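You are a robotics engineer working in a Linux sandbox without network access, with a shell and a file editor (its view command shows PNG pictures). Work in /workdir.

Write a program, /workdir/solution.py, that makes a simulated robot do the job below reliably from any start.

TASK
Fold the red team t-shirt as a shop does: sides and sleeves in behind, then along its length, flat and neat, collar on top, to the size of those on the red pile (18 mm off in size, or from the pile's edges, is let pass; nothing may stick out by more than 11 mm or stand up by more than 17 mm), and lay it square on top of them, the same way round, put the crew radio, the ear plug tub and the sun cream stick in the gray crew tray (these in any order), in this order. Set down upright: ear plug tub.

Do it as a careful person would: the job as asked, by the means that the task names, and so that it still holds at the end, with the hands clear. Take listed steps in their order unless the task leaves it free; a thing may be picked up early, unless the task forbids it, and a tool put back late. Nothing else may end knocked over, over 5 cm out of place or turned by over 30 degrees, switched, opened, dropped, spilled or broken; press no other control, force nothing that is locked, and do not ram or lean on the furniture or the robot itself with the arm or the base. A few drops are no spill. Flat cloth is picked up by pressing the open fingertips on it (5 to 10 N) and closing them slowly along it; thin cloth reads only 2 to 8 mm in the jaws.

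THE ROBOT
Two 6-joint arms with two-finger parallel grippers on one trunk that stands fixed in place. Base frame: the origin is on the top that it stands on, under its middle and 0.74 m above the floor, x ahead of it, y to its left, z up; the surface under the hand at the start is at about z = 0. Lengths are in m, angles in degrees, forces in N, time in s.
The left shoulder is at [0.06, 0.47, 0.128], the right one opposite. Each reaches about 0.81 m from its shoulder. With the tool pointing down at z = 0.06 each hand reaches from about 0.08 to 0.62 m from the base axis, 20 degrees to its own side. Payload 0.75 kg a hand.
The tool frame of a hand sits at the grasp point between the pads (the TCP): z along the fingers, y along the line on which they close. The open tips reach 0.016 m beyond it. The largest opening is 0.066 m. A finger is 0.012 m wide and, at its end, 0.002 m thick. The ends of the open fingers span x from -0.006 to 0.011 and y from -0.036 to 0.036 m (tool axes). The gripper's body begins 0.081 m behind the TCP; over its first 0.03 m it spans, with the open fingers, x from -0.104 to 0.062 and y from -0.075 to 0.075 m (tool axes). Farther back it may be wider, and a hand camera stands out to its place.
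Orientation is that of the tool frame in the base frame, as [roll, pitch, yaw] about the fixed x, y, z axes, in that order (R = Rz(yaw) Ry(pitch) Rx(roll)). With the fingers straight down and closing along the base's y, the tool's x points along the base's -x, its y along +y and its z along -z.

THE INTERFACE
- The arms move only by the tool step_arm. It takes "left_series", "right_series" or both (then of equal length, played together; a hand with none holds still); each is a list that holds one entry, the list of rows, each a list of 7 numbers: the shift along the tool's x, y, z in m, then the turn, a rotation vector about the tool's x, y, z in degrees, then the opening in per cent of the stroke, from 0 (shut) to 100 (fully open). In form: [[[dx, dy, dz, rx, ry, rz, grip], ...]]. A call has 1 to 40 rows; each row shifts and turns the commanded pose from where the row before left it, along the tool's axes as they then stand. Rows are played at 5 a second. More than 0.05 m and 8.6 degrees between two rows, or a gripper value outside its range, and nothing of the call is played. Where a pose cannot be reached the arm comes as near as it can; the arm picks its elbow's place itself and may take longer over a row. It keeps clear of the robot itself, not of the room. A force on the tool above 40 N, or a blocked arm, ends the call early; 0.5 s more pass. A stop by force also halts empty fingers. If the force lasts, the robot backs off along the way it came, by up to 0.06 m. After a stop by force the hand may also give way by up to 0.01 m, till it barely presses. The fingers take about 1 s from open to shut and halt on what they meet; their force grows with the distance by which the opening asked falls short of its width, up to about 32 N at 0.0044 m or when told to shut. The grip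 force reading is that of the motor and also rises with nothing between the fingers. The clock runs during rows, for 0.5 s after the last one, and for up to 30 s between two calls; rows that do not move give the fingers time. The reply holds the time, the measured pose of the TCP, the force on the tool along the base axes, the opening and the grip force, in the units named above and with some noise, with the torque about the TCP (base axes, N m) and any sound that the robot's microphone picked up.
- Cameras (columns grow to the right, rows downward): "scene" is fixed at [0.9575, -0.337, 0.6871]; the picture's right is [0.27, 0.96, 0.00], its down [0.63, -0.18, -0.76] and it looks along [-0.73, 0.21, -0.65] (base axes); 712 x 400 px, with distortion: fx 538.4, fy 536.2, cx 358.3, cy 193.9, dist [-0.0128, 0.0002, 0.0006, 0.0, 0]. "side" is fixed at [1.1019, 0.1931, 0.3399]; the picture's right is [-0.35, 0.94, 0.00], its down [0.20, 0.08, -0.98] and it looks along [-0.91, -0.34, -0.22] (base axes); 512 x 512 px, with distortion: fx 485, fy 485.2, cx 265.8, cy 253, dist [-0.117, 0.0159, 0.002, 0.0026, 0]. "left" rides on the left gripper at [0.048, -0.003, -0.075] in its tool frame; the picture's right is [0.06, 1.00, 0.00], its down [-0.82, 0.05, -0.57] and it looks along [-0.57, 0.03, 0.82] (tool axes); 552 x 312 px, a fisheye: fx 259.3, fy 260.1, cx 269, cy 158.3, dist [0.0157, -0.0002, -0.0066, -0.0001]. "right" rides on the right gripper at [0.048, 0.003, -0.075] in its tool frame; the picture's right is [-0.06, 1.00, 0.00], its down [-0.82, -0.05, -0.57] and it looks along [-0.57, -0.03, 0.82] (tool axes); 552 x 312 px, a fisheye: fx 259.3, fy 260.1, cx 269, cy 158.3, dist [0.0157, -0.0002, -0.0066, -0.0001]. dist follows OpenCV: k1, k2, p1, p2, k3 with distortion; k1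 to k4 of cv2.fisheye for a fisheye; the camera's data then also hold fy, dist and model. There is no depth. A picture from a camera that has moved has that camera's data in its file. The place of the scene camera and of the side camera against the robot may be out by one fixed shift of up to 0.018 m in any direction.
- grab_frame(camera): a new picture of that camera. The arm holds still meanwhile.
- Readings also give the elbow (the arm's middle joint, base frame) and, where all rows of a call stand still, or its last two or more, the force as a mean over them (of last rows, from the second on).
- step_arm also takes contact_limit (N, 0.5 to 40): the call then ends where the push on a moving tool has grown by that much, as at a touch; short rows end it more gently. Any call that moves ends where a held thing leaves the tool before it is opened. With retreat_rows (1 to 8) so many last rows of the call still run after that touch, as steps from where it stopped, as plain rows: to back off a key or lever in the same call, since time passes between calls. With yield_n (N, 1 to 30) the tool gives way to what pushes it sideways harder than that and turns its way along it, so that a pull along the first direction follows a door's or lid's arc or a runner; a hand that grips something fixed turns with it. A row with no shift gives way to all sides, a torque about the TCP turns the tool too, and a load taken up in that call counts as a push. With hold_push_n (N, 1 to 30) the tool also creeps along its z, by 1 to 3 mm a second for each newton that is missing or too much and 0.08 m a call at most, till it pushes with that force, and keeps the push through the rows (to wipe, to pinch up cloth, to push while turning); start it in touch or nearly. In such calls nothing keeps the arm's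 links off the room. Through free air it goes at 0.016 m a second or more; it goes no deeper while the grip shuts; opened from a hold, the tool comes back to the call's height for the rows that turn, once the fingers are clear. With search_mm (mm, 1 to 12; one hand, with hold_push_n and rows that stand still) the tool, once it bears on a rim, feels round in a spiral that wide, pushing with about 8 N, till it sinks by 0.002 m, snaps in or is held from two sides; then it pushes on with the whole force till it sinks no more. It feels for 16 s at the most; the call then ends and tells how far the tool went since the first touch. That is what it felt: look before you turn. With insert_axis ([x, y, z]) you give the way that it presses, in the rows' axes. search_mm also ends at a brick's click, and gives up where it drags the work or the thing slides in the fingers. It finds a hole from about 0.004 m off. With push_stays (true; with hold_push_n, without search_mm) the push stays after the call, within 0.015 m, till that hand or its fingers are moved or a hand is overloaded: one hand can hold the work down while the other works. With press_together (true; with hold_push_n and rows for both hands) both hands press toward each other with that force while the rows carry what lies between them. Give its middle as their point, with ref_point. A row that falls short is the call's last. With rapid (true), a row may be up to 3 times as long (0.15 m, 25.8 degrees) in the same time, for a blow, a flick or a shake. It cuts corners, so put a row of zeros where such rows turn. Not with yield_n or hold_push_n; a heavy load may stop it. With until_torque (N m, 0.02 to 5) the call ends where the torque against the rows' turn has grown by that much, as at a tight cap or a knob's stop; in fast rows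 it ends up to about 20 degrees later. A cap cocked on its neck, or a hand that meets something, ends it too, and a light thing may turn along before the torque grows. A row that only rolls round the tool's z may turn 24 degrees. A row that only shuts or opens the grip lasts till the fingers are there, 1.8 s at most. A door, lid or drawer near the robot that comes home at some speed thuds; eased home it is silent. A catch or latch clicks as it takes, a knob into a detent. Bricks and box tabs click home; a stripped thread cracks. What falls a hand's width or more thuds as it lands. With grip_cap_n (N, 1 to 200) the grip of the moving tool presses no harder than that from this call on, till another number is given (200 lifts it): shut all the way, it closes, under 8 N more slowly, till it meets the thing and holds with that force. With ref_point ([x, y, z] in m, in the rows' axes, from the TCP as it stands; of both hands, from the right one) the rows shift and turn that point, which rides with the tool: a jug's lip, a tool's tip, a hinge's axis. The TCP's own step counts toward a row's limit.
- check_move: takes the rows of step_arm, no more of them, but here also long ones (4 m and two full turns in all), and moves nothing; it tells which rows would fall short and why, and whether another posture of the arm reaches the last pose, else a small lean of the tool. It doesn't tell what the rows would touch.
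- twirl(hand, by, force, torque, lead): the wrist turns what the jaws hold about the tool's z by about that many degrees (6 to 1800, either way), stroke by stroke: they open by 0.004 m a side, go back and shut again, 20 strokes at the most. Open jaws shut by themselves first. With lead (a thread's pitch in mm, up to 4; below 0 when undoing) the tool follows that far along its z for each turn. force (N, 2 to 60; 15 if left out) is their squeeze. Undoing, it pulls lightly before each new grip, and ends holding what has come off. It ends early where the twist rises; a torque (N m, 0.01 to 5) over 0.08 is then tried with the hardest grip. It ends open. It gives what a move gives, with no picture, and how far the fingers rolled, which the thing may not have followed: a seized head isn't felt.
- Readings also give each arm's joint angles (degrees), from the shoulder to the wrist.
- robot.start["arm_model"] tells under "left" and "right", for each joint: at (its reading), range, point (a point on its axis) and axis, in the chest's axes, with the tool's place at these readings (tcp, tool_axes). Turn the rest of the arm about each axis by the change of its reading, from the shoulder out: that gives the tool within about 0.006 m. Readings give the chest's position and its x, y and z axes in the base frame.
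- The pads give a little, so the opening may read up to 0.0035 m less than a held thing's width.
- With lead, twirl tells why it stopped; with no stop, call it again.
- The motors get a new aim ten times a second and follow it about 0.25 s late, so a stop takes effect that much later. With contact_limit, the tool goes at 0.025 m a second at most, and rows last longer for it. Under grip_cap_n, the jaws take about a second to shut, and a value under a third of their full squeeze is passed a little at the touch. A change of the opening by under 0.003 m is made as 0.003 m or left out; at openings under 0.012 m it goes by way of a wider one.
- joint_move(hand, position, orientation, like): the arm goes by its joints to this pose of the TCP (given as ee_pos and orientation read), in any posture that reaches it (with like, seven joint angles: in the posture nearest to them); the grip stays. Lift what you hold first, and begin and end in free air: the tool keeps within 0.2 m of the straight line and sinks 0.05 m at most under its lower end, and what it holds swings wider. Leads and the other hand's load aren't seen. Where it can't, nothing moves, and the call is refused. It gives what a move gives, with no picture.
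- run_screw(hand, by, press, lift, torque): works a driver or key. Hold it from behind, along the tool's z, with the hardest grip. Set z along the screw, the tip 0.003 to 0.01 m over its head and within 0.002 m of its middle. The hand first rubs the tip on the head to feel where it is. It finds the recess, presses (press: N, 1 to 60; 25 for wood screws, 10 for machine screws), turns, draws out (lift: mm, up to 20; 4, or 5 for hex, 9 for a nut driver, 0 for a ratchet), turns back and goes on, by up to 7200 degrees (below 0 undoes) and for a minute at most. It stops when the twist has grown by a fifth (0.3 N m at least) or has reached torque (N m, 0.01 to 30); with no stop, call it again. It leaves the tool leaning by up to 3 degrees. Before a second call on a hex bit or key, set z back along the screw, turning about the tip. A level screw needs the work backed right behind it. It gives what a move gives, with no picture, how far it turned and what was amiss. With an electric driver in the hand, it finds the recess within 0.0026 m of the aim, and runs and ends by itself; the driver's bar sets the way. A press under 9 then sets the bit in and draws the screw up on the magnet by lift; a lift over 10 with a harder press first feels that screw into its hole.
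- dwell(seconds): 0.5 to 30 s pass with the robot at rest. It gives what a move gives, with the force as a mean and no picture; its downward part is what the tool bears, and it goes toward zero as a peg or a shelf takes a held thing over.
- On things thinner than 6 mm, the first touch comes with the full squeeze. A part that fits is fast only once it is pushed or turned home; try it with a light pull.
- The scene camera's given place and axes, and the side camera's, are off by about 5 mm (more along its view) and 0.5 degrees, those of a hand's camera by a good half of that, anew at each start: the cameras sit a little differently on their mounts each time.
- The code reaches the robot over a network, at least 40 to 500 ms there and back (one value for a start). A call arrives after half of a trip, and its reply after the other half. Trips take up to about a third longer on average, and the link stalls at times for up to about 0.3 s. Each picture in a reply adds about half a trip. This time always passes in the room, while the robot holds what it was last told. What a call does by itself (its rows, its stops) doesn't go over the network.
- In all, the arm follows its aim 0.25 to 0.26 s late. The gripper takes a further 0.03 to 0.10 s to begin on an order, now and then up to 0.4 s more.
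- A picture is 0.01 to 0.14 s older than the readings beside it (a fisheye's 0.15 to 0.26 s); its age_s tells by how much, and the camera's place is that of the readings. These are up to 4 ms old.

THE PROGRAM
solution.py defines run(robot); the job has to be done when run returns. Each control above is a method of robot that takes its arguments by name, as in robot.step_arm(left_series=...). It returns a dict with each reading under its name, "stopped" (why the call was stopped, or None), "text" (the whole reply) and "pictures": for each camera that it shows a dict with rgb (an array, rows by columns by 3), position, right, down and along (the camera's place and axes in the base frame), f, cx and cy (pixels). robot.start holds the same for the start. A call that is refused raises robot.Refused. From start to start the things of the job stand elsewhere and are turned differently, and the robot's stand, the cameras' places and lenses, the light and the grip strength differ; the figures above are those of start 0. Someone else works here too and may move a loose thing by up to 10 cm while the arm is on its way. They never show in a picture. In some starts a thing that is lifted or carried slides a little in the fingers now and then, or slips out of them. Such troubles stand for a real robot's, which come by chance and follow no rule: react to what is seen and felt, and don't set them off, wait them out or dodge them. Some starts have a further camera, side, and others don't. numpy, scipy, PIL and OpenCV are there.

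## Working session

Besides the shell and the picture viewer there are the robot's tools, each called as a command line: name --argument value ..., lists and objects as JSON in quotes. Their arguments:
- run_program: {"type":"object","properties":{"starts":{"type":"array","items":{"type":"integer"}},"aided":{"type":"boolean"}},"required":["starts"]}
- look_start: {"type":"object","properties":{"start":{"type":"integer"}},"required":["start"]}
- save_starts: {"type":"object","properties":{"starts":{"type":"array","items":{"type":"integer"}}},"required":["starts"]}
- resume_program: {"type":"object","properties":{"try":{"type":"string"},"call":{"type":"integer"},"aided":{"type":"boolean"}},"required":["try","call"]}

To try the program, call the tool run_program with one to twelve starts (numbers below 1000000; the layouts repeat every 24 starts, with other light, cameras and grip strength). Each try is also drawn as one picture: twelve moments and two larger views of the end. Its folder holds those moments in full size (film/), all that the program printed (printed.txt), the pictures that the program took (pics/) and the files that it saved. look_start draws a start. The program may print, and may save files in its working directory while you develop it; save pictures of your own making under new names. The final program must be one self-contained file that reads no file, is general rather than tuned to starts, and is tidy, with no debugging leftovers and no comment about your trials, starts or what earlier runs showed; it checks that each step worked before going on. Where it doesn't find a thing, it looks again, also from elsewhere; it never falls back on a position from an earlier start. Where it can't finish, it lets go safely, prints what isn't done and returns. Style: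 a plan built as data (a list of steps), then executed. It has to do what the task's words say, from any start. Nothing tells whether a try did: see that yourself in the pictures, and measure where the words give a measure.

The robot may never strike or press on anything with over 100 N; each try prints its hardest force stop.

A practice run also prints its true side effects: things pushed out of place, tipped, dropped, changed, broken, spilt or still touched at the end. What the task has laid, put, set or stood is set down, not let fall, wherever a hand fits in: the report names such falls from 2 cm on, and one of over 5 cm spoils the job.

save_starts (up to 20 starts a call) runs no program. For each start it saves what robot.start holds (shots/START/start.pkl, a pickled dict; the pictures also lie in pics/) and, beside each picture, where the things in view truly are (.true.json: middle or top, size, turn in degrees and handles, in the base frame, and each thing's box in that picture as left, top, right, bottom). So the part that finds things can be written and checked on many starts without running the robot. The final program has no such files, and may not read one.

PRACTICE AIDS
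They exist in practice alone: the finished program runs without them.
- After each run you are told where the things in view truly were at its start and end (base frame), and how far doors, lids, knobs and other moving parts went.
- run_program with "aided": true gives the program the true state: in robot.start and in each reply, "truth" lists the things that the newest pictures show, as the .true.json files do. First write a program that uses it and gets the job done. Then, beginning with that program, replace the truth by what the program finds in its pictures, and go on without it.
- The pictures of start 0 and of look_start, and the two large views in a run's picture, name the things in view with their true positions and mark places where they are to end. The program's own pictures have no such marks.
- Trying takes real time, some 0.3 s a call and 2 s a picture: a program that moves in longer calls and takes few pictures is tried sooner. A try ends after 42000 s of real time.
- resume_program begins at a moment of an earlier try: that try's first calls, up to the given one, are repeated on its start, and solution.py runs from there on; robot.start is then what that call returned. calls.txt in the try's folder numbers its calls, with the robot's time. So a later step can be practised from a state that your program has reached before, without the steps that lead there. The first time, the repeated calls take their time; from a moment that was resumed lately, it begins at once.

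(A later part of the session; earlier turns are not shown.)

```bash
cd /workdir && ls && ls src dev && wc -l src/*.py && cat /tmp/set.txt && cat dev/l5.sh && cat dev/b.sh
```

```text
__pycache__
dev
pics
runs
shots
solution.py
src
src_old1
src_old10
src_old2
src_old3
src_old4
src_old5
src_old6
src_old7
src_old8
src_old9
start0
view
dev:
a1.py
a10.py
a11.py
a12.py
a13.py
a14.py
a15.py
a2.py
a3.pkl
a3.py
a4.py
a5.py
a6.py
a7.py
a8.py
a9.py
b.sh
cam.py
dbg.py
dr.py
dry.py
dv.py
e1.py
e10.py
e11.py
e12.py
e13.py
e14.py
e15.py
e16.py
e17.py
e18.py
e19.py
e2.py
e20.py
e21.py
e22.py
e23.py
e24.py
e25.py
e26.py
e27.py
e28.py
e29.py
e3.py
e30.py
e31.py
e32.py
e4.py
e40.py
e41.py
e5.py
e6.py
e7.py
e8.py
e9.py
ed.py
en.py
ev.py
feas.py
final_077.py
final_087.py
final_096.py
final_099.py
fl.py
fold_common.py
fs.py
fu.py
fv.py
go.sh
kin.py
l5.py
l5.sh
l6.py
lc.py
lg.sh
lib0.py
lo.py
lp.py
mkst.py
mkst2.py
mont.py
off.py
pileo.py
pq.py
pu.py
pv.py
rg.py
rp.py
runner.py
rv.py
sl.py
sm.py
so.py
sp.py
states.pkl
sv.py
t1.py
t2.py
t3.py
t4.py
t5.py
t6.py
t7.py
t8.py
t9.py
tl.py
top.py
tr.py
tr097.py
truth.py
tub90.pkl
tub91.pkl
tub93.pkl
two.py
wd.py
x_f.py
x_lay.py
x_lay2.py
x_lay3.py
x_lay4.py
x_lay5.py
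x_nochk.py
x_p.py
x_rel.py
x_rel2.py
x_res.py
x_res2.py
x_sm.py
x_sm2.py
x_split.py
x_stick.py
x_top.py
x_tub.py
xl.sh

src:
00_head.py
10_geometry.py
20_arm.py
30_vision.py
40_calibrate.py
50_fold.py
60_pile.py
70_tray.py
80_plan.py
90_run.py
   27 src/00_head.py
   81 src/10_geometry.py
  205 src/20_arm.py
  206 src/30_vision.py
  162 src/40_calibrate.py
  160 src/50_fold.py
  240 src/60_pile.py
  305 src/70_tray.py
   34 src/80_plan.py
   33 src/90_run.py
 1453 total
STOP='smooth'; SIDES=()
LAYING_STROKE[:] = [(a/1e3, z/1e3) for a, z in [(-152,35), (-140,65), (-118,105), (-85,160), (-40,210), (10,195), (50,155), (75,120), (90,92), (99,74), (103,60)]]
FOLD_LINE = {-1: np.array([0.096, 0.096]), 1: np.array([0.089, 0.096])}; FOLDED_EDGE = np.array([0.098, 0.097, 0.099])
#!/bin/bash
# l5.sh name 'settings'
cd /workdir; { cat src/[0-9]*.py dev/x_lay5.py; python -c "import pickle;print('STATES =',pickle.load(open('dev/states.pkl','rb')))"; echo "NAME='$1'"; echo "$2"; } > solution.py; python -c "import solution"
#!/bin/bash
# b.sh 'settings' [checkpoint.json] [extra.py]
cd /workdir
cat src/[0-9]*.py dev/runner.py > solution.py
if [ -n "$2" ]; then echo "CK = json.loads(r'''$(cat $2)''')" >> solution.py; python3 -c "import json;print('resume at call',json.load(open('$2'))['call'])"; fi
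echo "$1" >> solution.py
if [ -n "$3" ]; then cat $3 >> solution.py; fi
python3 -m py_compile solution.py; date
```

```bash
cd /workdir && cat src/00_head.py src/10_geometry.py src/20_arm.py src/50_fold.py src/60_pile.py
```

```text
"""Fold the team t-shirt, lay it on the pile and put the crew's things in the tray."""
import re
from collections import namedtuple
from dataclasses import astuple, dataclass, field, replace
from itertools import takewhile

import cv2
import numpy as np
from scipy import ndimage, optimize
from scipy.spatial.transform import Rotation

HANDS = ("left", "right")
UP = np.array([0.0, 0.0, 1.0])


class Failed(Exception):
    """A step did not work."""


class Blocked(Failed):
    """The robot ended a move early."""


class Moved(Failed):
    """A thing has been moved since it was last seen, so the step has to begin again."""


# ---------------------------------------------------------------- geometry

def turn(vector):
    """Rotation matrix of a rotation vector in degrees."""
    return cv2.Rodrigues(np.radians(np.asarray(vector, float)))[0]


def turn_of(matrix):
    """Rotation vector in degrees of a rotation matrix."""
    return Rotation.from_matrix(matrix).as_rotvec(degrees=True)


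def heading(yaw):
    """Level unit vector that points yaw degrees to the left of straight ahead."""
    return np.array([np.cos(np.radians(yaw)), np.sin(np.radians(yaw)), 0.0])


def unit(vector):
    return vector / (np.linalg.norm(vector, axis=-1, keepdims=True) + 1e-12)


def tool_axes(yaw=0.0, lean=0.0, roll=0.0):
    """Fingers down and the camera facing yaw; the tips lean ahead of it and roll to its left."""
    return turn(UP * yaw) @ turn([roll, 0, 0]) @ turn([0, -lean, 0]) @ np.diag([-1.0, 1.0, -1.0])


@dataclass
class Frame:
    """A place and a direction on the table: u runs along yaw, v to its left."""
    x: float
    y: float
    yaw: float

    def at(self, u, v, z=0.0):
        return np.array([self.x, self.y, z]) + u * heading(self.yaw) + v * heading(self.yaw + 90)

    def shifted(self, u, v=0.0):
        return Frame(*self.at(u, v)[:2], self.yaw)

    def to_table(self, points):
        return np.asarray(points) @ turn(UP * self.yaw)[:2, :2].T + [self.x, self.y]

    def to_own(self, points):
        return (np.asarray(points)[..., :2] - [self.x, self.y]) @ turn(UP * self.yaw)[:2, :2]


def off_by(frame, goal, along, aside, turned):
    """The squares of how far a frame is from a goal, each in units of what may pass."""
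    return ((np.r_[goal.to_own(frame.at(0, 0)), frame.yaw - goal.yaw] / [along, aside, turned]) ** 2).sum()


def side_distances(points, polygon):
    """The distance from each point to each side of a polygon."""
    sides = np.roll(polygon, -1, 0) - polygon
    offsets = points[:, None] - polygon[None]
    along = np.clip((offsets * sides).sum(-1) / ((sides ** 2).sum(-1) + 1e-12), 0, 1)
    return np.linalg.norm(offsets - along[..., None] * sides, axis=-1)


def points_along(polygon, count=100):
    """Evenly spaced points round a polygon."""
    closed = np.vstack([polygon, polygon[:1]])
    way = np.r_[0, np.cumsum(np.linalg.norm(np.diff(closed, axis=0), axis=1))]
    return np.stack([np.interp(np.arange(count) * way[-1] / count, way, column) for column in closed.T], 1)


def robust_fit(residuals_for, start, spread, scales):
    """Gauss-Newton fit with a Cauchy loss, held to start by a prior of the given spread.

    residuals_for(x) pairs up the data at x and returns the residual function for these pairs.
    """
    x, spread = np.array(start, float), np.asarray(spread, float)
    for scale in scales:
        residuals = residuals_for(x)
        r = residuals(x)
        jacobian = np.stack([(residuals(x + step) - r) * 1e3 for step in np.diag(spread * 1e-3)], 1)
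        weighted = jacobian.T / (1 + (r / scale) ** 2) / max(scale, 1.0) ** 2
        x -= spread * np.linalg.solve(weighted @ jacobian + np.eye(len(x)), weighted @ r + (x - start) / spread)
    return x, residuals_for(x)(x)


# ---------------------------------------------------------------- arms

UPPER_ARM, ELBOW_OFFSET, FOREARM, HAND = 0.306, 11.31, 0.300, 0.200
TIP = 0.016                     # fingertips beyond the TCP
STROKE = 0.066
WRIST_REACH = 0.594             # from the shoulder, short of a stretched arm
BASE_CLEARANCE = 0.18           # of the gripper's body from the shoulder's axis
ROW_TIME, ROW_SHIFT, ROW_TURN, ROWS_PER_CALL = 0.2, 0.049, 8.4, 40
TRAVEL = 0.22                   # speed through free air

# Where a hand is to be: the point between the fingertips, the tool's axes, the opening.
Pose = namedtuple("Pose", "tip axes opening", defaults=(None, None, None))
Stop = namedtuple("Stop", "reason rows_left")


class Arm:
    """One arm: its kinematics, the errors of its readings, and the sag and friction of its joints."""

    # Joint offsets (degrees), shift of the base, shift and turn of the camera on its mount.
    ERROR_SPREAD = np.array([0.7, 0.4, 0.5, 2, 2, 4, 0.005, 0.002, 0.002, 0.002, 0.002, 0.002, 0.3, 0.3, 0.3])

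    def __init__(self, name):
        self.name = name
        self.side = 1 if name == "left" else -1
        self.shoulder = np.array([0.06, 0.47 * self.side, 0.128])
        self.rest_pose = Pose(np.array([0.24, 0.36 * self.side, 0.24]), tool_axes(), STROKE)
        self.errors = np.zeros(len(self.ERROR_SPREAD))
        self.aim = None             # the TCP pose that the robot was last told
        self.aim_guessed = True
        self.pose = None            # the true pose that this aim is meant to give
        self.trend = np.zeros(6)    # the way in which each joint last moved, -1 to 1

    def forward(self, q):
        """TCP and tool axes for joint angles in degrees."""
        waist = turn(UP * q[0])
        forearm = waist @ turn([0, q[1] + q[2], 0])
        axes = forearm @ turn(UP * q[3]) @ turn([0, q[4], 0]) @ turn(UP * q[5])
        upper = waist @ turn([0, q[1] + ELBOW_OFFSET, 0])
        return self.shoulder + UPPER_ARM * upper[:, 2] + FOREARM * forearm[:, 2] + HAND * axes[:, 2], axes

    def inverse(self, tcp, axes):
        wrist = tcp - HAND * axes[:, 2] - self.shoulder
        bend = np.arccos(np.clip((wrist @ wrist - UPPER_ARM ** 2 - FOREARM ** 2) / (2 * UPPER_ARM * FOREARM), -1, 1))
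        upper = (np.arctan2(np.hypot(*wrist[:2]), wrist[2])
                 - np.arctan2(FOREARM * np.sin(bend), UPPER_ARM + FOREARM * np.cos(bend)))
        waist, upper, bend = np.degrees([np.arctan2(wrist[1], wrist[0]), upper, bend])
        m = (turn(UP * waist) @ turn([0, upper + bend, 0])).T @ axes
        wrist_angles = np.arctan2(m[1, 2], m[0, 2]), np.arccos(np.clip(m[2, 2], -1, 1)), np.arctan2(m[2, 1], -m[2, 0])
        return np.array([waist, upper - ELBOW_OFFSET, bend + ELBOW_OFFSET, *np.degrees(wrist_angles)])

    def read(self, reply):
        """TCP and tool axes as the motors tell them."""
        return (np.array(reply[self.name + "_ee_pos"]),
                Rotation.from_euler("xyz", reply[self.name + "_orientation"], degrees=True).as_matrix())

    def true_tcp(self, q, errors=None):
        errors = self.errors if errors is None else errors
        tcp, axes = self.forward(q + errors[:6])
        return tcp + errors[6:9], axes

    def true_pose(self, reply):
        tcp, axes = self.true_tcp(self.inverse(*self.read(reply)))
        return Pose(tcp + TIP * axes[:, 2], axes, reply[self.name + "_width"])

    def joints_for(self, pose):
        return self.inverse(pose.tip - TIP * pose.axes[:, 2] - self.errors[6:9], pose.axes) - self.errors[:6]

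    def stretch(self, tip, axes):
        return np.linalg.norm(tip - (TIP + HAND) * axes[:, 2] - self.errors[6:9] - self.shoulder)

    def reaches(self, pose):
        """Whether a pose near the table is within the arm's stretch and clear of its base."""
        body = pose.tip - 0.1 * pose.axes[:, 2] - self.shoulder
        return self.stretch(pose.tip, pose.axes) < WRIST_REACH and np.hypot(*body[:2]) > BASE_CLEARANCE

    def within_reach(self, pose):
        """The pose, tilted about the fingertips just as far as it takes to reach it."""
        axes, outward = pose.axes, unit(pose.tip - self.shoulder)
        for _ in range(360):
            if self.stretch(pose.tip, axes) <= WRIST_REACH:
                return pose._replace(axes=axes)
            axes = turn(0.25 * unit(np.cross(axes[:, 2], outward))) @ axes
        raise Failed(f"the {self.name} hand cannot reach {np.round(pose.tip, 2)}")

    def lean_to_reach(self, tip, yaw):
        """The least lean with which the fingertips get to tip, or else come nearest."""
        return min(range(46), key=lambda lean: max(self.stretch(tip, tool_axes(yaw, lean)), WRIST_REACH - 0.008))

    def aim_for(self, q):
        """The TCP pose to command so that the joints come to rest at q despite sag and friction."""
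        upper, forearm = np.sin(np.radians([q[1] + ELBOW_OFFSET, q[1] + q[2]]))
        direction = self.forward(q)[1][:, 2]
        ahead, aside = direction @ heading(q[0]), direction @ heading(q[0] + 90)
        sag = np.array([0, 0.16 + 0.8 * upper + 0.63 * forearm + 0.18 * ahead, 0.28 * forearm + 0.2 * ahead,
                        -0.45 * aside * forearm, 0, 0])
        friction = np.array([0.07, 0.12 + 0.5 * abs(sag[1]), 0.28 + 0.3 * abs(sag[2]), 0.13, 0.18, 0.14])
        return self.forward(q - sag + friction * self.trend)

    def row_to(self, pose, rapid):
        """The step_arm row that leads to pose; the arm's state is carried on to it."""
        q = self.joints_for(pose)
        self.trend = np.clip(self.trend + (q - self.joints_for(self.pose)) / 0.1, -1, 1)
        tcp, axes = self.aim_for(q)
        shift, rotation = self.aim[1].T @ (tcp - self.aim[0]), turn_of(self.aim[1].T @ axes)
        for part, limit in ((shift, ROW_SHIFT), (rotation, ROW_TURN)):
            part *= min(1.0, limit * (3 if rapid else 1) / (np.linalg.norm(part) + 1e-12))
        self.aim, self.pose = (self.aim[0] + self.aim[1] @ shift, self.aim[1] @ turn(rotation)), pose
        return [float(value) for value in (*shift, *rotation, np.clip(100 * pose.opening / STROKE, 0, 100))]


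def between(a, b, share):
    return Pose(a.tip + share * (b.tip - a.tip), a.axes @ turn(share * turn_of(a.axes.T @ b.axes)), b.opening)


class Rig:
    """The robot, moved by true fingertip poses in the base frame."""

    def __init__(self, robot):
        self.robot = robot
        self.reply = robot.start
        self.arms = {name: Arm(name) for name in HANDS}
        self.scene_errors = np.zeros(6)
        for arm in self.arms.values():
            self.resume_from_reading(arm)

    def resume_from_reading(self, arm):
        opening = arm.pose.opening if arm.pose else self.width(arm.name)
        arm.trend, arm.pose = np.zeros(6), arm.true_pose(self.reply)._replace(opening=opening)
        arm.aim, arm.aim_guessed = arm.aim_for(arm.inverse(*arm.read(self.reply))), True

    def where(self, hand):
        return self.arms[hand].true_pose(self.reply)

    def width(self, hand):
        return self.reply[hand + "_width"]

    def jump(self, hand, pose):
        """Go through free air by the joints, which also makes the commanded pose known exactly."""
        arm = self.arms[hand]
        joints = arm.joints_for(pose)
        tcp, axes = arm.forward(joints)
        angles = Rotation.from_matrix(axes).as_euler("xyz", degrees=True)
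        try:
            self.reply = self.robot.joint_move(hand=hand, position=tcp.tolist(), orientation=angles.tolist(),
                                               like=np.insert(joints, 2, 0).tolist())
        except self.robot.Refused:
            return self.move({hand: [pose._replace(opening=None)]}, speed=TRAVEL)
        arm.aim, arm.aim_guessed, arm.trend = (tcp, axes), False, np.zeros(6)
        arm.pose = pose._replace(opening=arm.pose.opening)
        if self.reply["stopped"]:
            self.resume_from_reading(arm)
            raise Failed(f"the {hand} arm was stopped: {self.reply['stopped']}")

    def route(self, ways, speed=0.15, turn_speed=35.0, rest=0, start=None):
        """One pose a row for each hand, straight from way point to way point, the hands in step.

        What a way point leaves out stays as it was.
        """
        rows = {hand: [start[hand][-1] if start else self.arms[hand].pose] for hand in ways}
        for points in zip(*ways.values()):
            legs = {hand: (rows[hand][-1], Pose(*(old if new is None else new
                                                  for old, new in zip(rows[hand][-1], point))))
                    for hand, point in zip(ways, points)}
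            seconds = max(max(np.linalg.norm(b.tip - a.tip) / speed,
                              np.linalg.norm(turn_of(a.axes.T @ b.axes)) / turn_speed) for a, b in legs.values())
            count = max(1, int(np.ceil(seconds / ROW_TIME - 0.01)))
            for hand, (a, b) in legs.items():
                rows[hand] += [between(a, b, (i + 1) / count) for i in range(count)]
        return {hand: (start[hand] if start else []) + poses[1:] + poses[-1:] * rest for hand, poses in rows.items()}

    def play(self, rows, **options):
        """Play one pose a row. Returns the Stop if the robot ends early."""
        rows = {hand: [self.arms[hand].within_reach(pose) for pose in poses] for hand, poses in rows.items()}
        for first in range(0, len(next(iter(rows.values()))), ROWS_PER_CALL):
            series = {hand + "_series": [[self.arms[hand].row_to(pose, options.get("rapid"))
                                          for pose in poses[first:first + ROWS_PER_CALL]]] for hand, poses in rows.items()}
            self.reply = self.robot.step_arm(**series, **options)
            reason = self.reply["stopped"] or ("out of reach" if "out of reach" in self.reply["text"] else None)
            if reason:
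                for hand in rows:
                    self.resume_from_reading(self.arms[hand])
                row = re.search(r"row (\d+)", reason)
                played = first + max(1, int(row[1]) - 1 if row else 0)
                return Stop(reason, {hand: poses[played:] for hand, poses in rows.items()})
        return None

    def run(self, rows, **options):
        stop = self.play(rows, **options)
        if stop:
            raise Blocked(f"the move ended early: {stop.reason}")

    def move(self, ways, **pace):
        self.run(self.route(ways, **pace))

    def park(self, hands=HANDS):
        self.move({hand: [self.arms[hand].rest_pose] for hand in hands}, speed=TRAVEL)
        for hand in hands:
            if self.arms[hand].aim_guessed:
                self.jump(hand, self.arms[hand].rest_pose)

    def look(self, camera):
        picture = self.robot.grab_frame(camera=camera)["pictures"][camera]
        return View(self, camera, picture)


# ---------------------------------------------------------------- folding

FOLDED_LENGTH = 0.254
# For each side, from the shirt's axis, at the shoulder and at the hem. The outer flap's fold opens a little when lifted.
FOLD_LINE = {-1: np.array([0.094, 0.0945]), 1: np.array([0.086, 0.0945])}
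FOLDED_EDGE = np.array([0.096, 0.0955, 0.0975])     # where a folded side ends: at the shoulder, half way, at the hem
COLLAR_X = 0.07                 # as near as the hands can work beside the trunk
< truncated lines 321-438 >
...[z[0] - z[1], v[1] - v[0]], run)) + [0, frame.yaw]
        return {hands[0]: Pose(frame.at(hem_u + slack - run, v[0], z[0]), tool_axes(yaw, leans[0] - tilt)),
                hands[1]: Pose(frame.at(hem_u + slack, v[1], z[1]), tool_axes(yaw, leans[1] - tilt / 2, -side * roll))}

    pinch(job, {hand: Pose(spot, tool_axes(frame.yaw, lean)) for hand, spot, lean in zip(hands, spots, leans)}, 0.04)
    up = [taut((travel - LAYING_DRAG) * share ** 1.6, 0.011 + (height - 0.011) * share, 0.005 * share, 30 * share)
          for share in (0.2, 0.45, 0.72, 1)]
    down = [taut(travel * (1 - out) - LAYING_DRAG, height + (0.013 - height) * sunk, 0.005 * (1 - out), 30 * min(1, 2.4 - 2 * out))
            for out, sunk in ((0.12, 0.14), (0.4, 0.62), (0.6, 0.76), (0.8, 0.88), (1, 1))]
    carry(rig, up, speed=0.17, rest=1)
    carry(rig, down + [taut(-drag, np.full(2, 0.013), 0, 12)], speed=0.15)
    leave_fold(rig, heading(frame.yaw + side * 90))
    find_shirt(job, replace(shirt, frame=frame.shifted(0, side * (drag + CREEP)), edges={**shirt.edges, side: FOLDED_EDGE}))


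# The stroke that gathers the lower half under the upper one: the fold's way along the shirt, and its height.
GATHERING_STROKE = [(-0.025, 0.04), (-0.07, 0.09), (-0.135, 0.118), (-0.235, 0.125), (-0.14, 0.118), (-0.065, 0.08),
                    (-0.028, 0.035), (-0.017, 0.02)]


def across(rig, shirt, frame, along, z, spread=0.0):
    """Both hands on a line across the shirt, each near its side and closing along the shirt."""
    return {hand: Pose(frame.at(along, arm.side * (shirt.edge(arm.side, FOLDED_LENGTH) - 0.02 + spread), z),
                       tool_axes(frame.yaw - 90 * arm.side, 33)) for hand, arm in rig.arms.items()}


def fold_length(job):
    """Lift the shirt across its middle, draw the lower half in behind the upper one and lay the fold down again."""
    rig, shirt, frame = job.rig, job.shirt, job.shirt.frame
    pinch(job, across(rig, shirt, frame, FOLDED_LENGTH, CLOTH_Z), 0.05)
    carry(rig, [across(rig, shirt, frame, FOLDED_LENGTH + along, z, 0.002) for along, z in GATHERING_STROKE], speed=0.17)
    leave_fold(rig, heading(frame.yaw))
    edges = {side: shirt.edge(side, np.linspace(SHOULDER_U, FOLDED_LENGTH, 3)) + 0.002 for side in shirt.edges}
    find_shirt(job, Shirt(frame.shifted(0.01), FOLDED_LENGTH - 0.01, edges))


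# ---------------------------------------------------------------- the pile
# The pile stands where only the left hand reaches. It is pushed to where both do, and back afterwards.

PILE_OUTLINE = prism([(-0.111, 0.092), (-0.088, 0.102), (0.02, 0.102), (0.110, 0.091), (0.116, 0.018), (0.106, -0.098),
                      (-0.04, -0.107), (-0.090, -0.106), (-0.100, -0.091), (-0.119, -0.091)], 0.008, 0.031)
PILE_HEIGHT = 0.041
PILE_OFFSET = 0.005             # of its outline's origin beyond the middle of its top
PILE_GAP = 0.025                # left between the shirt's fold and the pile
# A face to push on: the way in which that moves the pile, how far from its middle the fingertips then are,
# and how far before it they come down.
Face = namedtuple("Face", "way depth gap")
LEFT_FACE, RIGHT_FACE = Face(-93, 0.104, 0.02), Face(95, 0.101, 0.02)
NEAR_FACE, FAR_FACE = Face(0, 0.122, 0.02), Face(178, 0.127, 0.03)
# A push: its length, the way's bend (1/m) at its start and end, and by how many degrees the way slants to the face.
Push = namedtuple("Push", "length first last slant")
PUSH_STATIONS = 10
FETCHING_PUSH, RETURNING_PUSH = 0.12, 0.19      # the longest between two looks
TURNING_ARM = 0.011             # a push this far beside the middle bends the pile's way by 1/m
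# The fingertips push as low as they can, since higher up they climb the pile's sloping sides.
PUSH_CLEARANCE = 0.002
TIP_CORNERS = np.array([-0.002, 0.0085])        # along the tool's x
PILE_LOOKS = [(0.26, 0.45, 0.28, 0), (0.28, 0.28, 0.28, -10), (0.32, 0.58, 0.26, 10)]


def look_over(rig, frame, hand="left"):
    """A picture with all of the pile in it."""
    way = frame.at(0, 0) - rig.arms[hand].shoulder
    yaw, far = np.degrees(np.arctan2(way[1], way[0])), np.clip(np.hypot(*way[:2]) - 0.36, 0, 0.25)
    tip = frame.at(0, 0, 0.28 - 0.12 * far) - (0.08 + 0.36 * far) * heading(yaw)
    return look_from(rig, {hand: Pose(tip, tool_axes(yaw, 92 * far - 15), STROKE)})


def on_pile(shirt, pile):
    """The shirt as it would lie square on the pile."""
    return replace(shirt, frame=pile.shifted(-PILE_OFFSET - shirt.length / 2), level=PILE_HEIGHT)


def fit_pile(job, views, guess):
    """Fit the pile's frame, by the shirt's outline once that lies on top."""
    if not job.shirt.level:
        return fit_place(views, RED, PILE_OUTLINE, guess)
    fit = fit_shirt(views, on_pile(job.shirt, guess))
    return fit._replace(values=fit.values.frame.shifted(PILE_OFFSET + fit.values.length / 2))


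def find_pile(job):
    """Look down on the pile where it is thought to be, or else search for it."""
    rig = job.rig
    taken = [] if job.shirt.level else [job.shirt.outline()]
    for look in [None] * bool(job.pile) + PILE_LOOKS:
        guess = job.pile
        if look:
            views = look_from(rig, {"left": Pose(np.array(look[:3]), tool_axes(look[3], -10), STROKE)})
            guess, score = match_outline(views, RED, PILE_OUTLINE, range(-45, 46, 5), taken)
            if score < 0.45:
                continue
        fit = fit_pile(job, look_over(rig, guess), guess)
        if fit.seen > 0.45:
            job.pile = fit.values
            return job.pile
    raise Failed("the pile is not to be seen")


def note_pile(job):
    job.pile_home = find_pile(job)
    job.rig.park(["left"])


def pushed_along(pile, face, push):
    """The frames through which a push on one face moves the pile."""
    share = np.linspace(0, 1, PUSH_STATIONS + 1)
    yaws = pile.yaw + np.degrees(push.length * (push.first * share + (push.last - push.first) * share ** 2 / 2))
    way = np.radians((yaws[1:] + yaws[:-1]) / 2 + face.way + push.slant)
    x, y = np.cumsum(np.c_[[pile.x, pile.y], np.stack([np.cos(way), np.sin(way)]) * push.length / PUSH_STATIONS], 1)
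    return [Frame(*values) for values in zip(x, y, yaws)]


def plan_push(pile, face, cost):
    """The push whose frames have the least cost, the shorter and straighter the better."""
    def effort(values):
        push = Push(*values)
        return cost(pushed_along(pile, face, push)) + push.length * (1 + (push.first ** 2 + push.last ** 2) / 4 + push.slant ** 2 / 25)

    starts = [(length, first, last, 1) for length in np.arange(0.02, 0.55, 0.04) for first in (-3, -1, 1, 3) for last in (-3, -1, 1, 3)]
    bounds = [(0, 0.55), (-4, 4), (-4, 4), (-7, 7)]
    return Push(*optimize.minimize(effort, min(starts, key=effort), bounds=bounds, method="L-BFGS-B").x)


def at_face(job, hand, face, pile, aside, gap=0.0):
    """The pose with both open fingertips at the foot of a face, or None if that is out of reach."""
    arm, yaw = job.rig.arms[hand], pile.yaw + face.way
    foot = pile.at(0, 0, PUSH_CLEARANCE + job.push_lift) - (face.depth + gap) * heading(yaw) - aside * heading(yaw + 90)
    best_lean = 18 if face is LEFT_FACE and not job.shirt.level else 28
    for lean in sorted(range(8, 51, 2), key=lambda lean: abs(lean - best_lean)):
        axes = tool_axes(yaw - 180, -lean) if face is FAR_FACE else tool_axes(yaw, lean)
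        pose = Pose(foot - min(TIP_CORNERS * axes[2, 0]) * UP, axes, STROKE)
        if arm.reaches(pose):
            return pose
    return None


def pushing_way(job, face, push):
    """The hand that gets farther with a push and its poses, from just before the face on. None if neither reaches."""
    frames = pushed_along(job.pile, face, push)
    best_aside = TURNING_ARM * (push.first + push.last) / 2 + face.depth * np.tan(np.radians(push.slant))
    for aside in np.clip(best_aside + np.array([0, -0.02, 0.02, -0.04, 0.04, -0.07, 0.07]), -0.05, 0.05):
        ways = {hand: list(takewhile(bool, [at_face(job, hand, face, frames[0], aside, face.gap)]
                                     + [at_face(job, hand, face, frame, aside) for frame in frames])) for hand in HANDS}
        hand = max(HANDS, key=lambda hand: len(ways[hand]))
        if len(ways[hand]) > 3:
            return hand, ways[hand]
    return None


def push_pile(job, face, push, longest):
    """Do the first part of a push and look where the pile has got to."""
    rig, share = job.rig, min(1, longest / max(push.length, 0.001))
    push = push._replace(length=share * push.length + job.push_extra, last=push.first + share * (push.last - push.first))
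    frames, found = pushed_along(job.pile, face, push), pushing_way(job, face, push)
    if not found:
        raise Failed("no hand reaches the side of the pile")
    hand, (start, *way) = found
    if hand == "right":
        rig.park(["left"])
    rig.move({hand: [start._replace(tip=start.tip + 0.12 * UP), start._replace(tip=start.tip + 0.03 * UP)]}, speed=0.2)
    stop = rig.play(rig.route({hand: [start] + way}, speed=0.08))
    tip = rig.where(hand).tip
    caught = stop and np.linalg.norm(tip - start.tip) < face.gap + 0.03
    job.push_lift = min(job.push_lift + 0.002, 0.006) if caught else 0
    job.pile = frames[min(range(len(way)), key=lambda i: np.linalg.norm(way[i].tip - tip))]
    back = -0.02 * heading(job.pile.yaw + face.way)
    rig.move({hand: [Pose(tip + back + 0.008 * UP), Pose(tip + back + 0.12 * UP)]}, speed=0.2)
    if hand == "right" or stop:
        rig.park([hand])
    fell_short = off_by(find_pile(job), frames[0], 0.002, 0.002, 1) < 1 and not stop
    job.push_extra = min(job.push_extra + 0.006, 0.018) if fell_short else 0


def fetch_pile(job):
    """Push the pile round the gathered shirt till it stands in line with it, just beyond its fold."""
    shirt = job.shirt
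    job.pile_home = find_pile(job)
    goal = shirt.frame.shifted(shirt.length + PILE_GAP + 0.118)
    keep_clear = points_along(shirt.outline()[:, :2], 40)

    def crowding(frames):
        room = min((np.abs(pile.to_own(keep_clear)) - [0.118, 0.105]).max(1).min() for pile in frames[2::2])
        return (max(0, 0.018 - room) / 0.003) ** 2

    def toward(goal, *passes):
        return lambda frames: off_by(frames[-1], goal, *passes) + crowding(frames)

    corner = Frame(*goal.at(0.004, 0.265)[:2], goal.yaw + 4)
    for _ in range(16):
        along, aside = goal.to_own(job.pile.at(0, 0))
        if along < 0.05 and abs(aside) < 0.008 and abs(job.pile.yaw - goal.yaw) < 4.5:
            return job.rig.park(["left"])
        if aside > 0.285:
            face, cost = LEFT_FACE, toward(corner, 0.04, 0.005, 4)
        elif aside > 0.22 and along < -0.005:
            face, cost = NEAR_FACE, toward(corner, 0.005, 0.03, 3)
        else:
            face, cost = LEFT_FACE if aside > 0 else RIGHT_FACE, toward(goal, 0.012, 0.004, 2)
        push_pile(job, face, plan_push(job.pile, face, cost), FETCHING_PUSH)
    raise Failed("the pile does not get in line with the shirt")


# The fold's way onto the pile, one point a row: along the pile from its middle, and the height.
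# It climbs steeply, so as not to shove the pile's top shirt along, and briskly, so that the side folds stay shut.
LAYING_STROKE = [(-0.152, 0.035), (-0.146, 0.058), (-0.136, 0.083), (-0.122, 0.112), (-0.106, 0.15), (-0.092, 0.2),
                 (-0.077, 0.266), (-0.035, 0.245), (0.006, 0.205), (0.045, 0.165), (0.069, 0.132), (0.082, 0.109),
                 (0.092, 0.089), (0.099, 0.074), (0.103, 0.06)]


def check_on_pile(job, tolerance):
    """Look down on both sides of the shirt; its edges have to be this near to the pile's.

    From these places both ends look nearer than they are, for the pile's foot shows and the fold is round.
    """
    views = look_from(job.rig, {hand: Pose(job.pile.at(-0.15, 0.11 * arm.side, 0.2), tool_axes(job.pile.yaw), STROKE)
                                for hand, arm in job.rig.arms.items()})
    job.rig.park()
    fit = fit_shirt(views, job.shirt)
    job.shirt = fit.values
    corners = job.pile.shifted(-PILE_OFFSET - 0.01).to_own(job.shirt.outline())
    if fit.seen < 0.5 or np.abs(np.r_[corners.max(0), -corners.min(0)] - [0.122, 0.1075] * 2).max() > tolerance:
        raise Failed("the shirt does not lie square on the pile")


def lay_on_pile(job):
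    """Draw the fold up over the pile to its far edge. The near edge smooths out the lower half."""
    rig, pile = job.rig, job.pile
    shirt = find_shirt(job, job.shirt)
    room = shirt.frame.to_own(pile.at(-NEAR_FACE.depth, 0))[0]
    pinch(job, across(rig, shirt, shirt.frame, min(shirt.length - 0.014, room - 0.026), CLOTH_Z + 0.004), 0.04)
    carry(rig, [across(rig, shirt, pile, along, z, 0.002) for along, z in LAYING_STROKE], rapid=True, speed=0.7, turn_speed=100)
    leave_fold(rig, heading(pile.yaw))
    job.shirt = on_pile(replace(shirt, edges=dict.fromkeys(shirt.edges, FOLDED_EDGE), skew=0), pile)
    check_on_pile(job, 0.035)


def smooth_shirt(job):
    """Stroke outward over both ends with the open fingertips, which lays down side folds that stand up."""
    rig, frame, z = job.rig, job.shirt.frame, PILE_HEIGHT + 0.024
    for u in (0.068, 0.19):
        way = [{hand: Pose(frame.at(u, arm.side * v, z + rise), tool_axes(frame.yaw - 90 * arm.side, 38), 0.06)
                for hand, arm in rig.arms.items()} for v, rise in ((0.06, 0.065), (0.06, 0.01), (0.06, 0), (0.135, 0), (0.17, 0.065))]
        rig.move(in_turn(way[:2]), speed=TRAVEL)
        rig.move(in_turn(way[2:4]), speed=0.08)
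        rig.move(in_turn(way[4:]), speed=TRAVEL)
    rig.park()
    check_on_pile(job, 0.018)


def return_pile(job):
    home = job.pile_home

    def cost(frames):
        return off_by(frames[-1], home, 0.008, 0.008, 4)

    for _ in range(16):
        if off_by(job.pile, home, 0.011, 0.011, 5) < 1:
            break
        beyond_reach = next((way for way in np.arange(0, 0.3, 0.01)
                             if at_face(job, "left", RIGHT_FACE, job.pile.shifted(0, way), 0, RIGHT_FACE.gap)), 0)
        if beyond_reach:
            face, push = RIGHT_FACE, Push(beyond_reach + 0.035, 0.6, 0.6, 3)
        else:
            choices = [(face, plan_push(job.pile, face, cost)) for face in (RIGHT_FACE, FAR_FACE, LEFT_FACE)]
            face, push = min((choice for choice in choices if pushing_way(job, *choice)), default=(RIGHT_FACE, Push(0, 0, 0, 0)),
                             key=lambda choice: cost(pushed_along(job.pile, *choice)))
            if cost(pushed_along(job.pile, face, push)) > cost([job.pile]) - 0.8:
                break
        # No hand gets at the near face there, so the pile must not be pushed too far in.
        push_pile(job, face, push, max(0.025, 0.7 * push.length) if face is FAR_FACE else RETURNING_PUSH)
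    job.rig.park(["left"])
    if np.hypot(job.pile.x - home.x, job.pile.y - home.y) > 0.04 or abs(job.pile.yaw - home.yaw) > 25:
        raise Failed("the pile is not back in its place")
```

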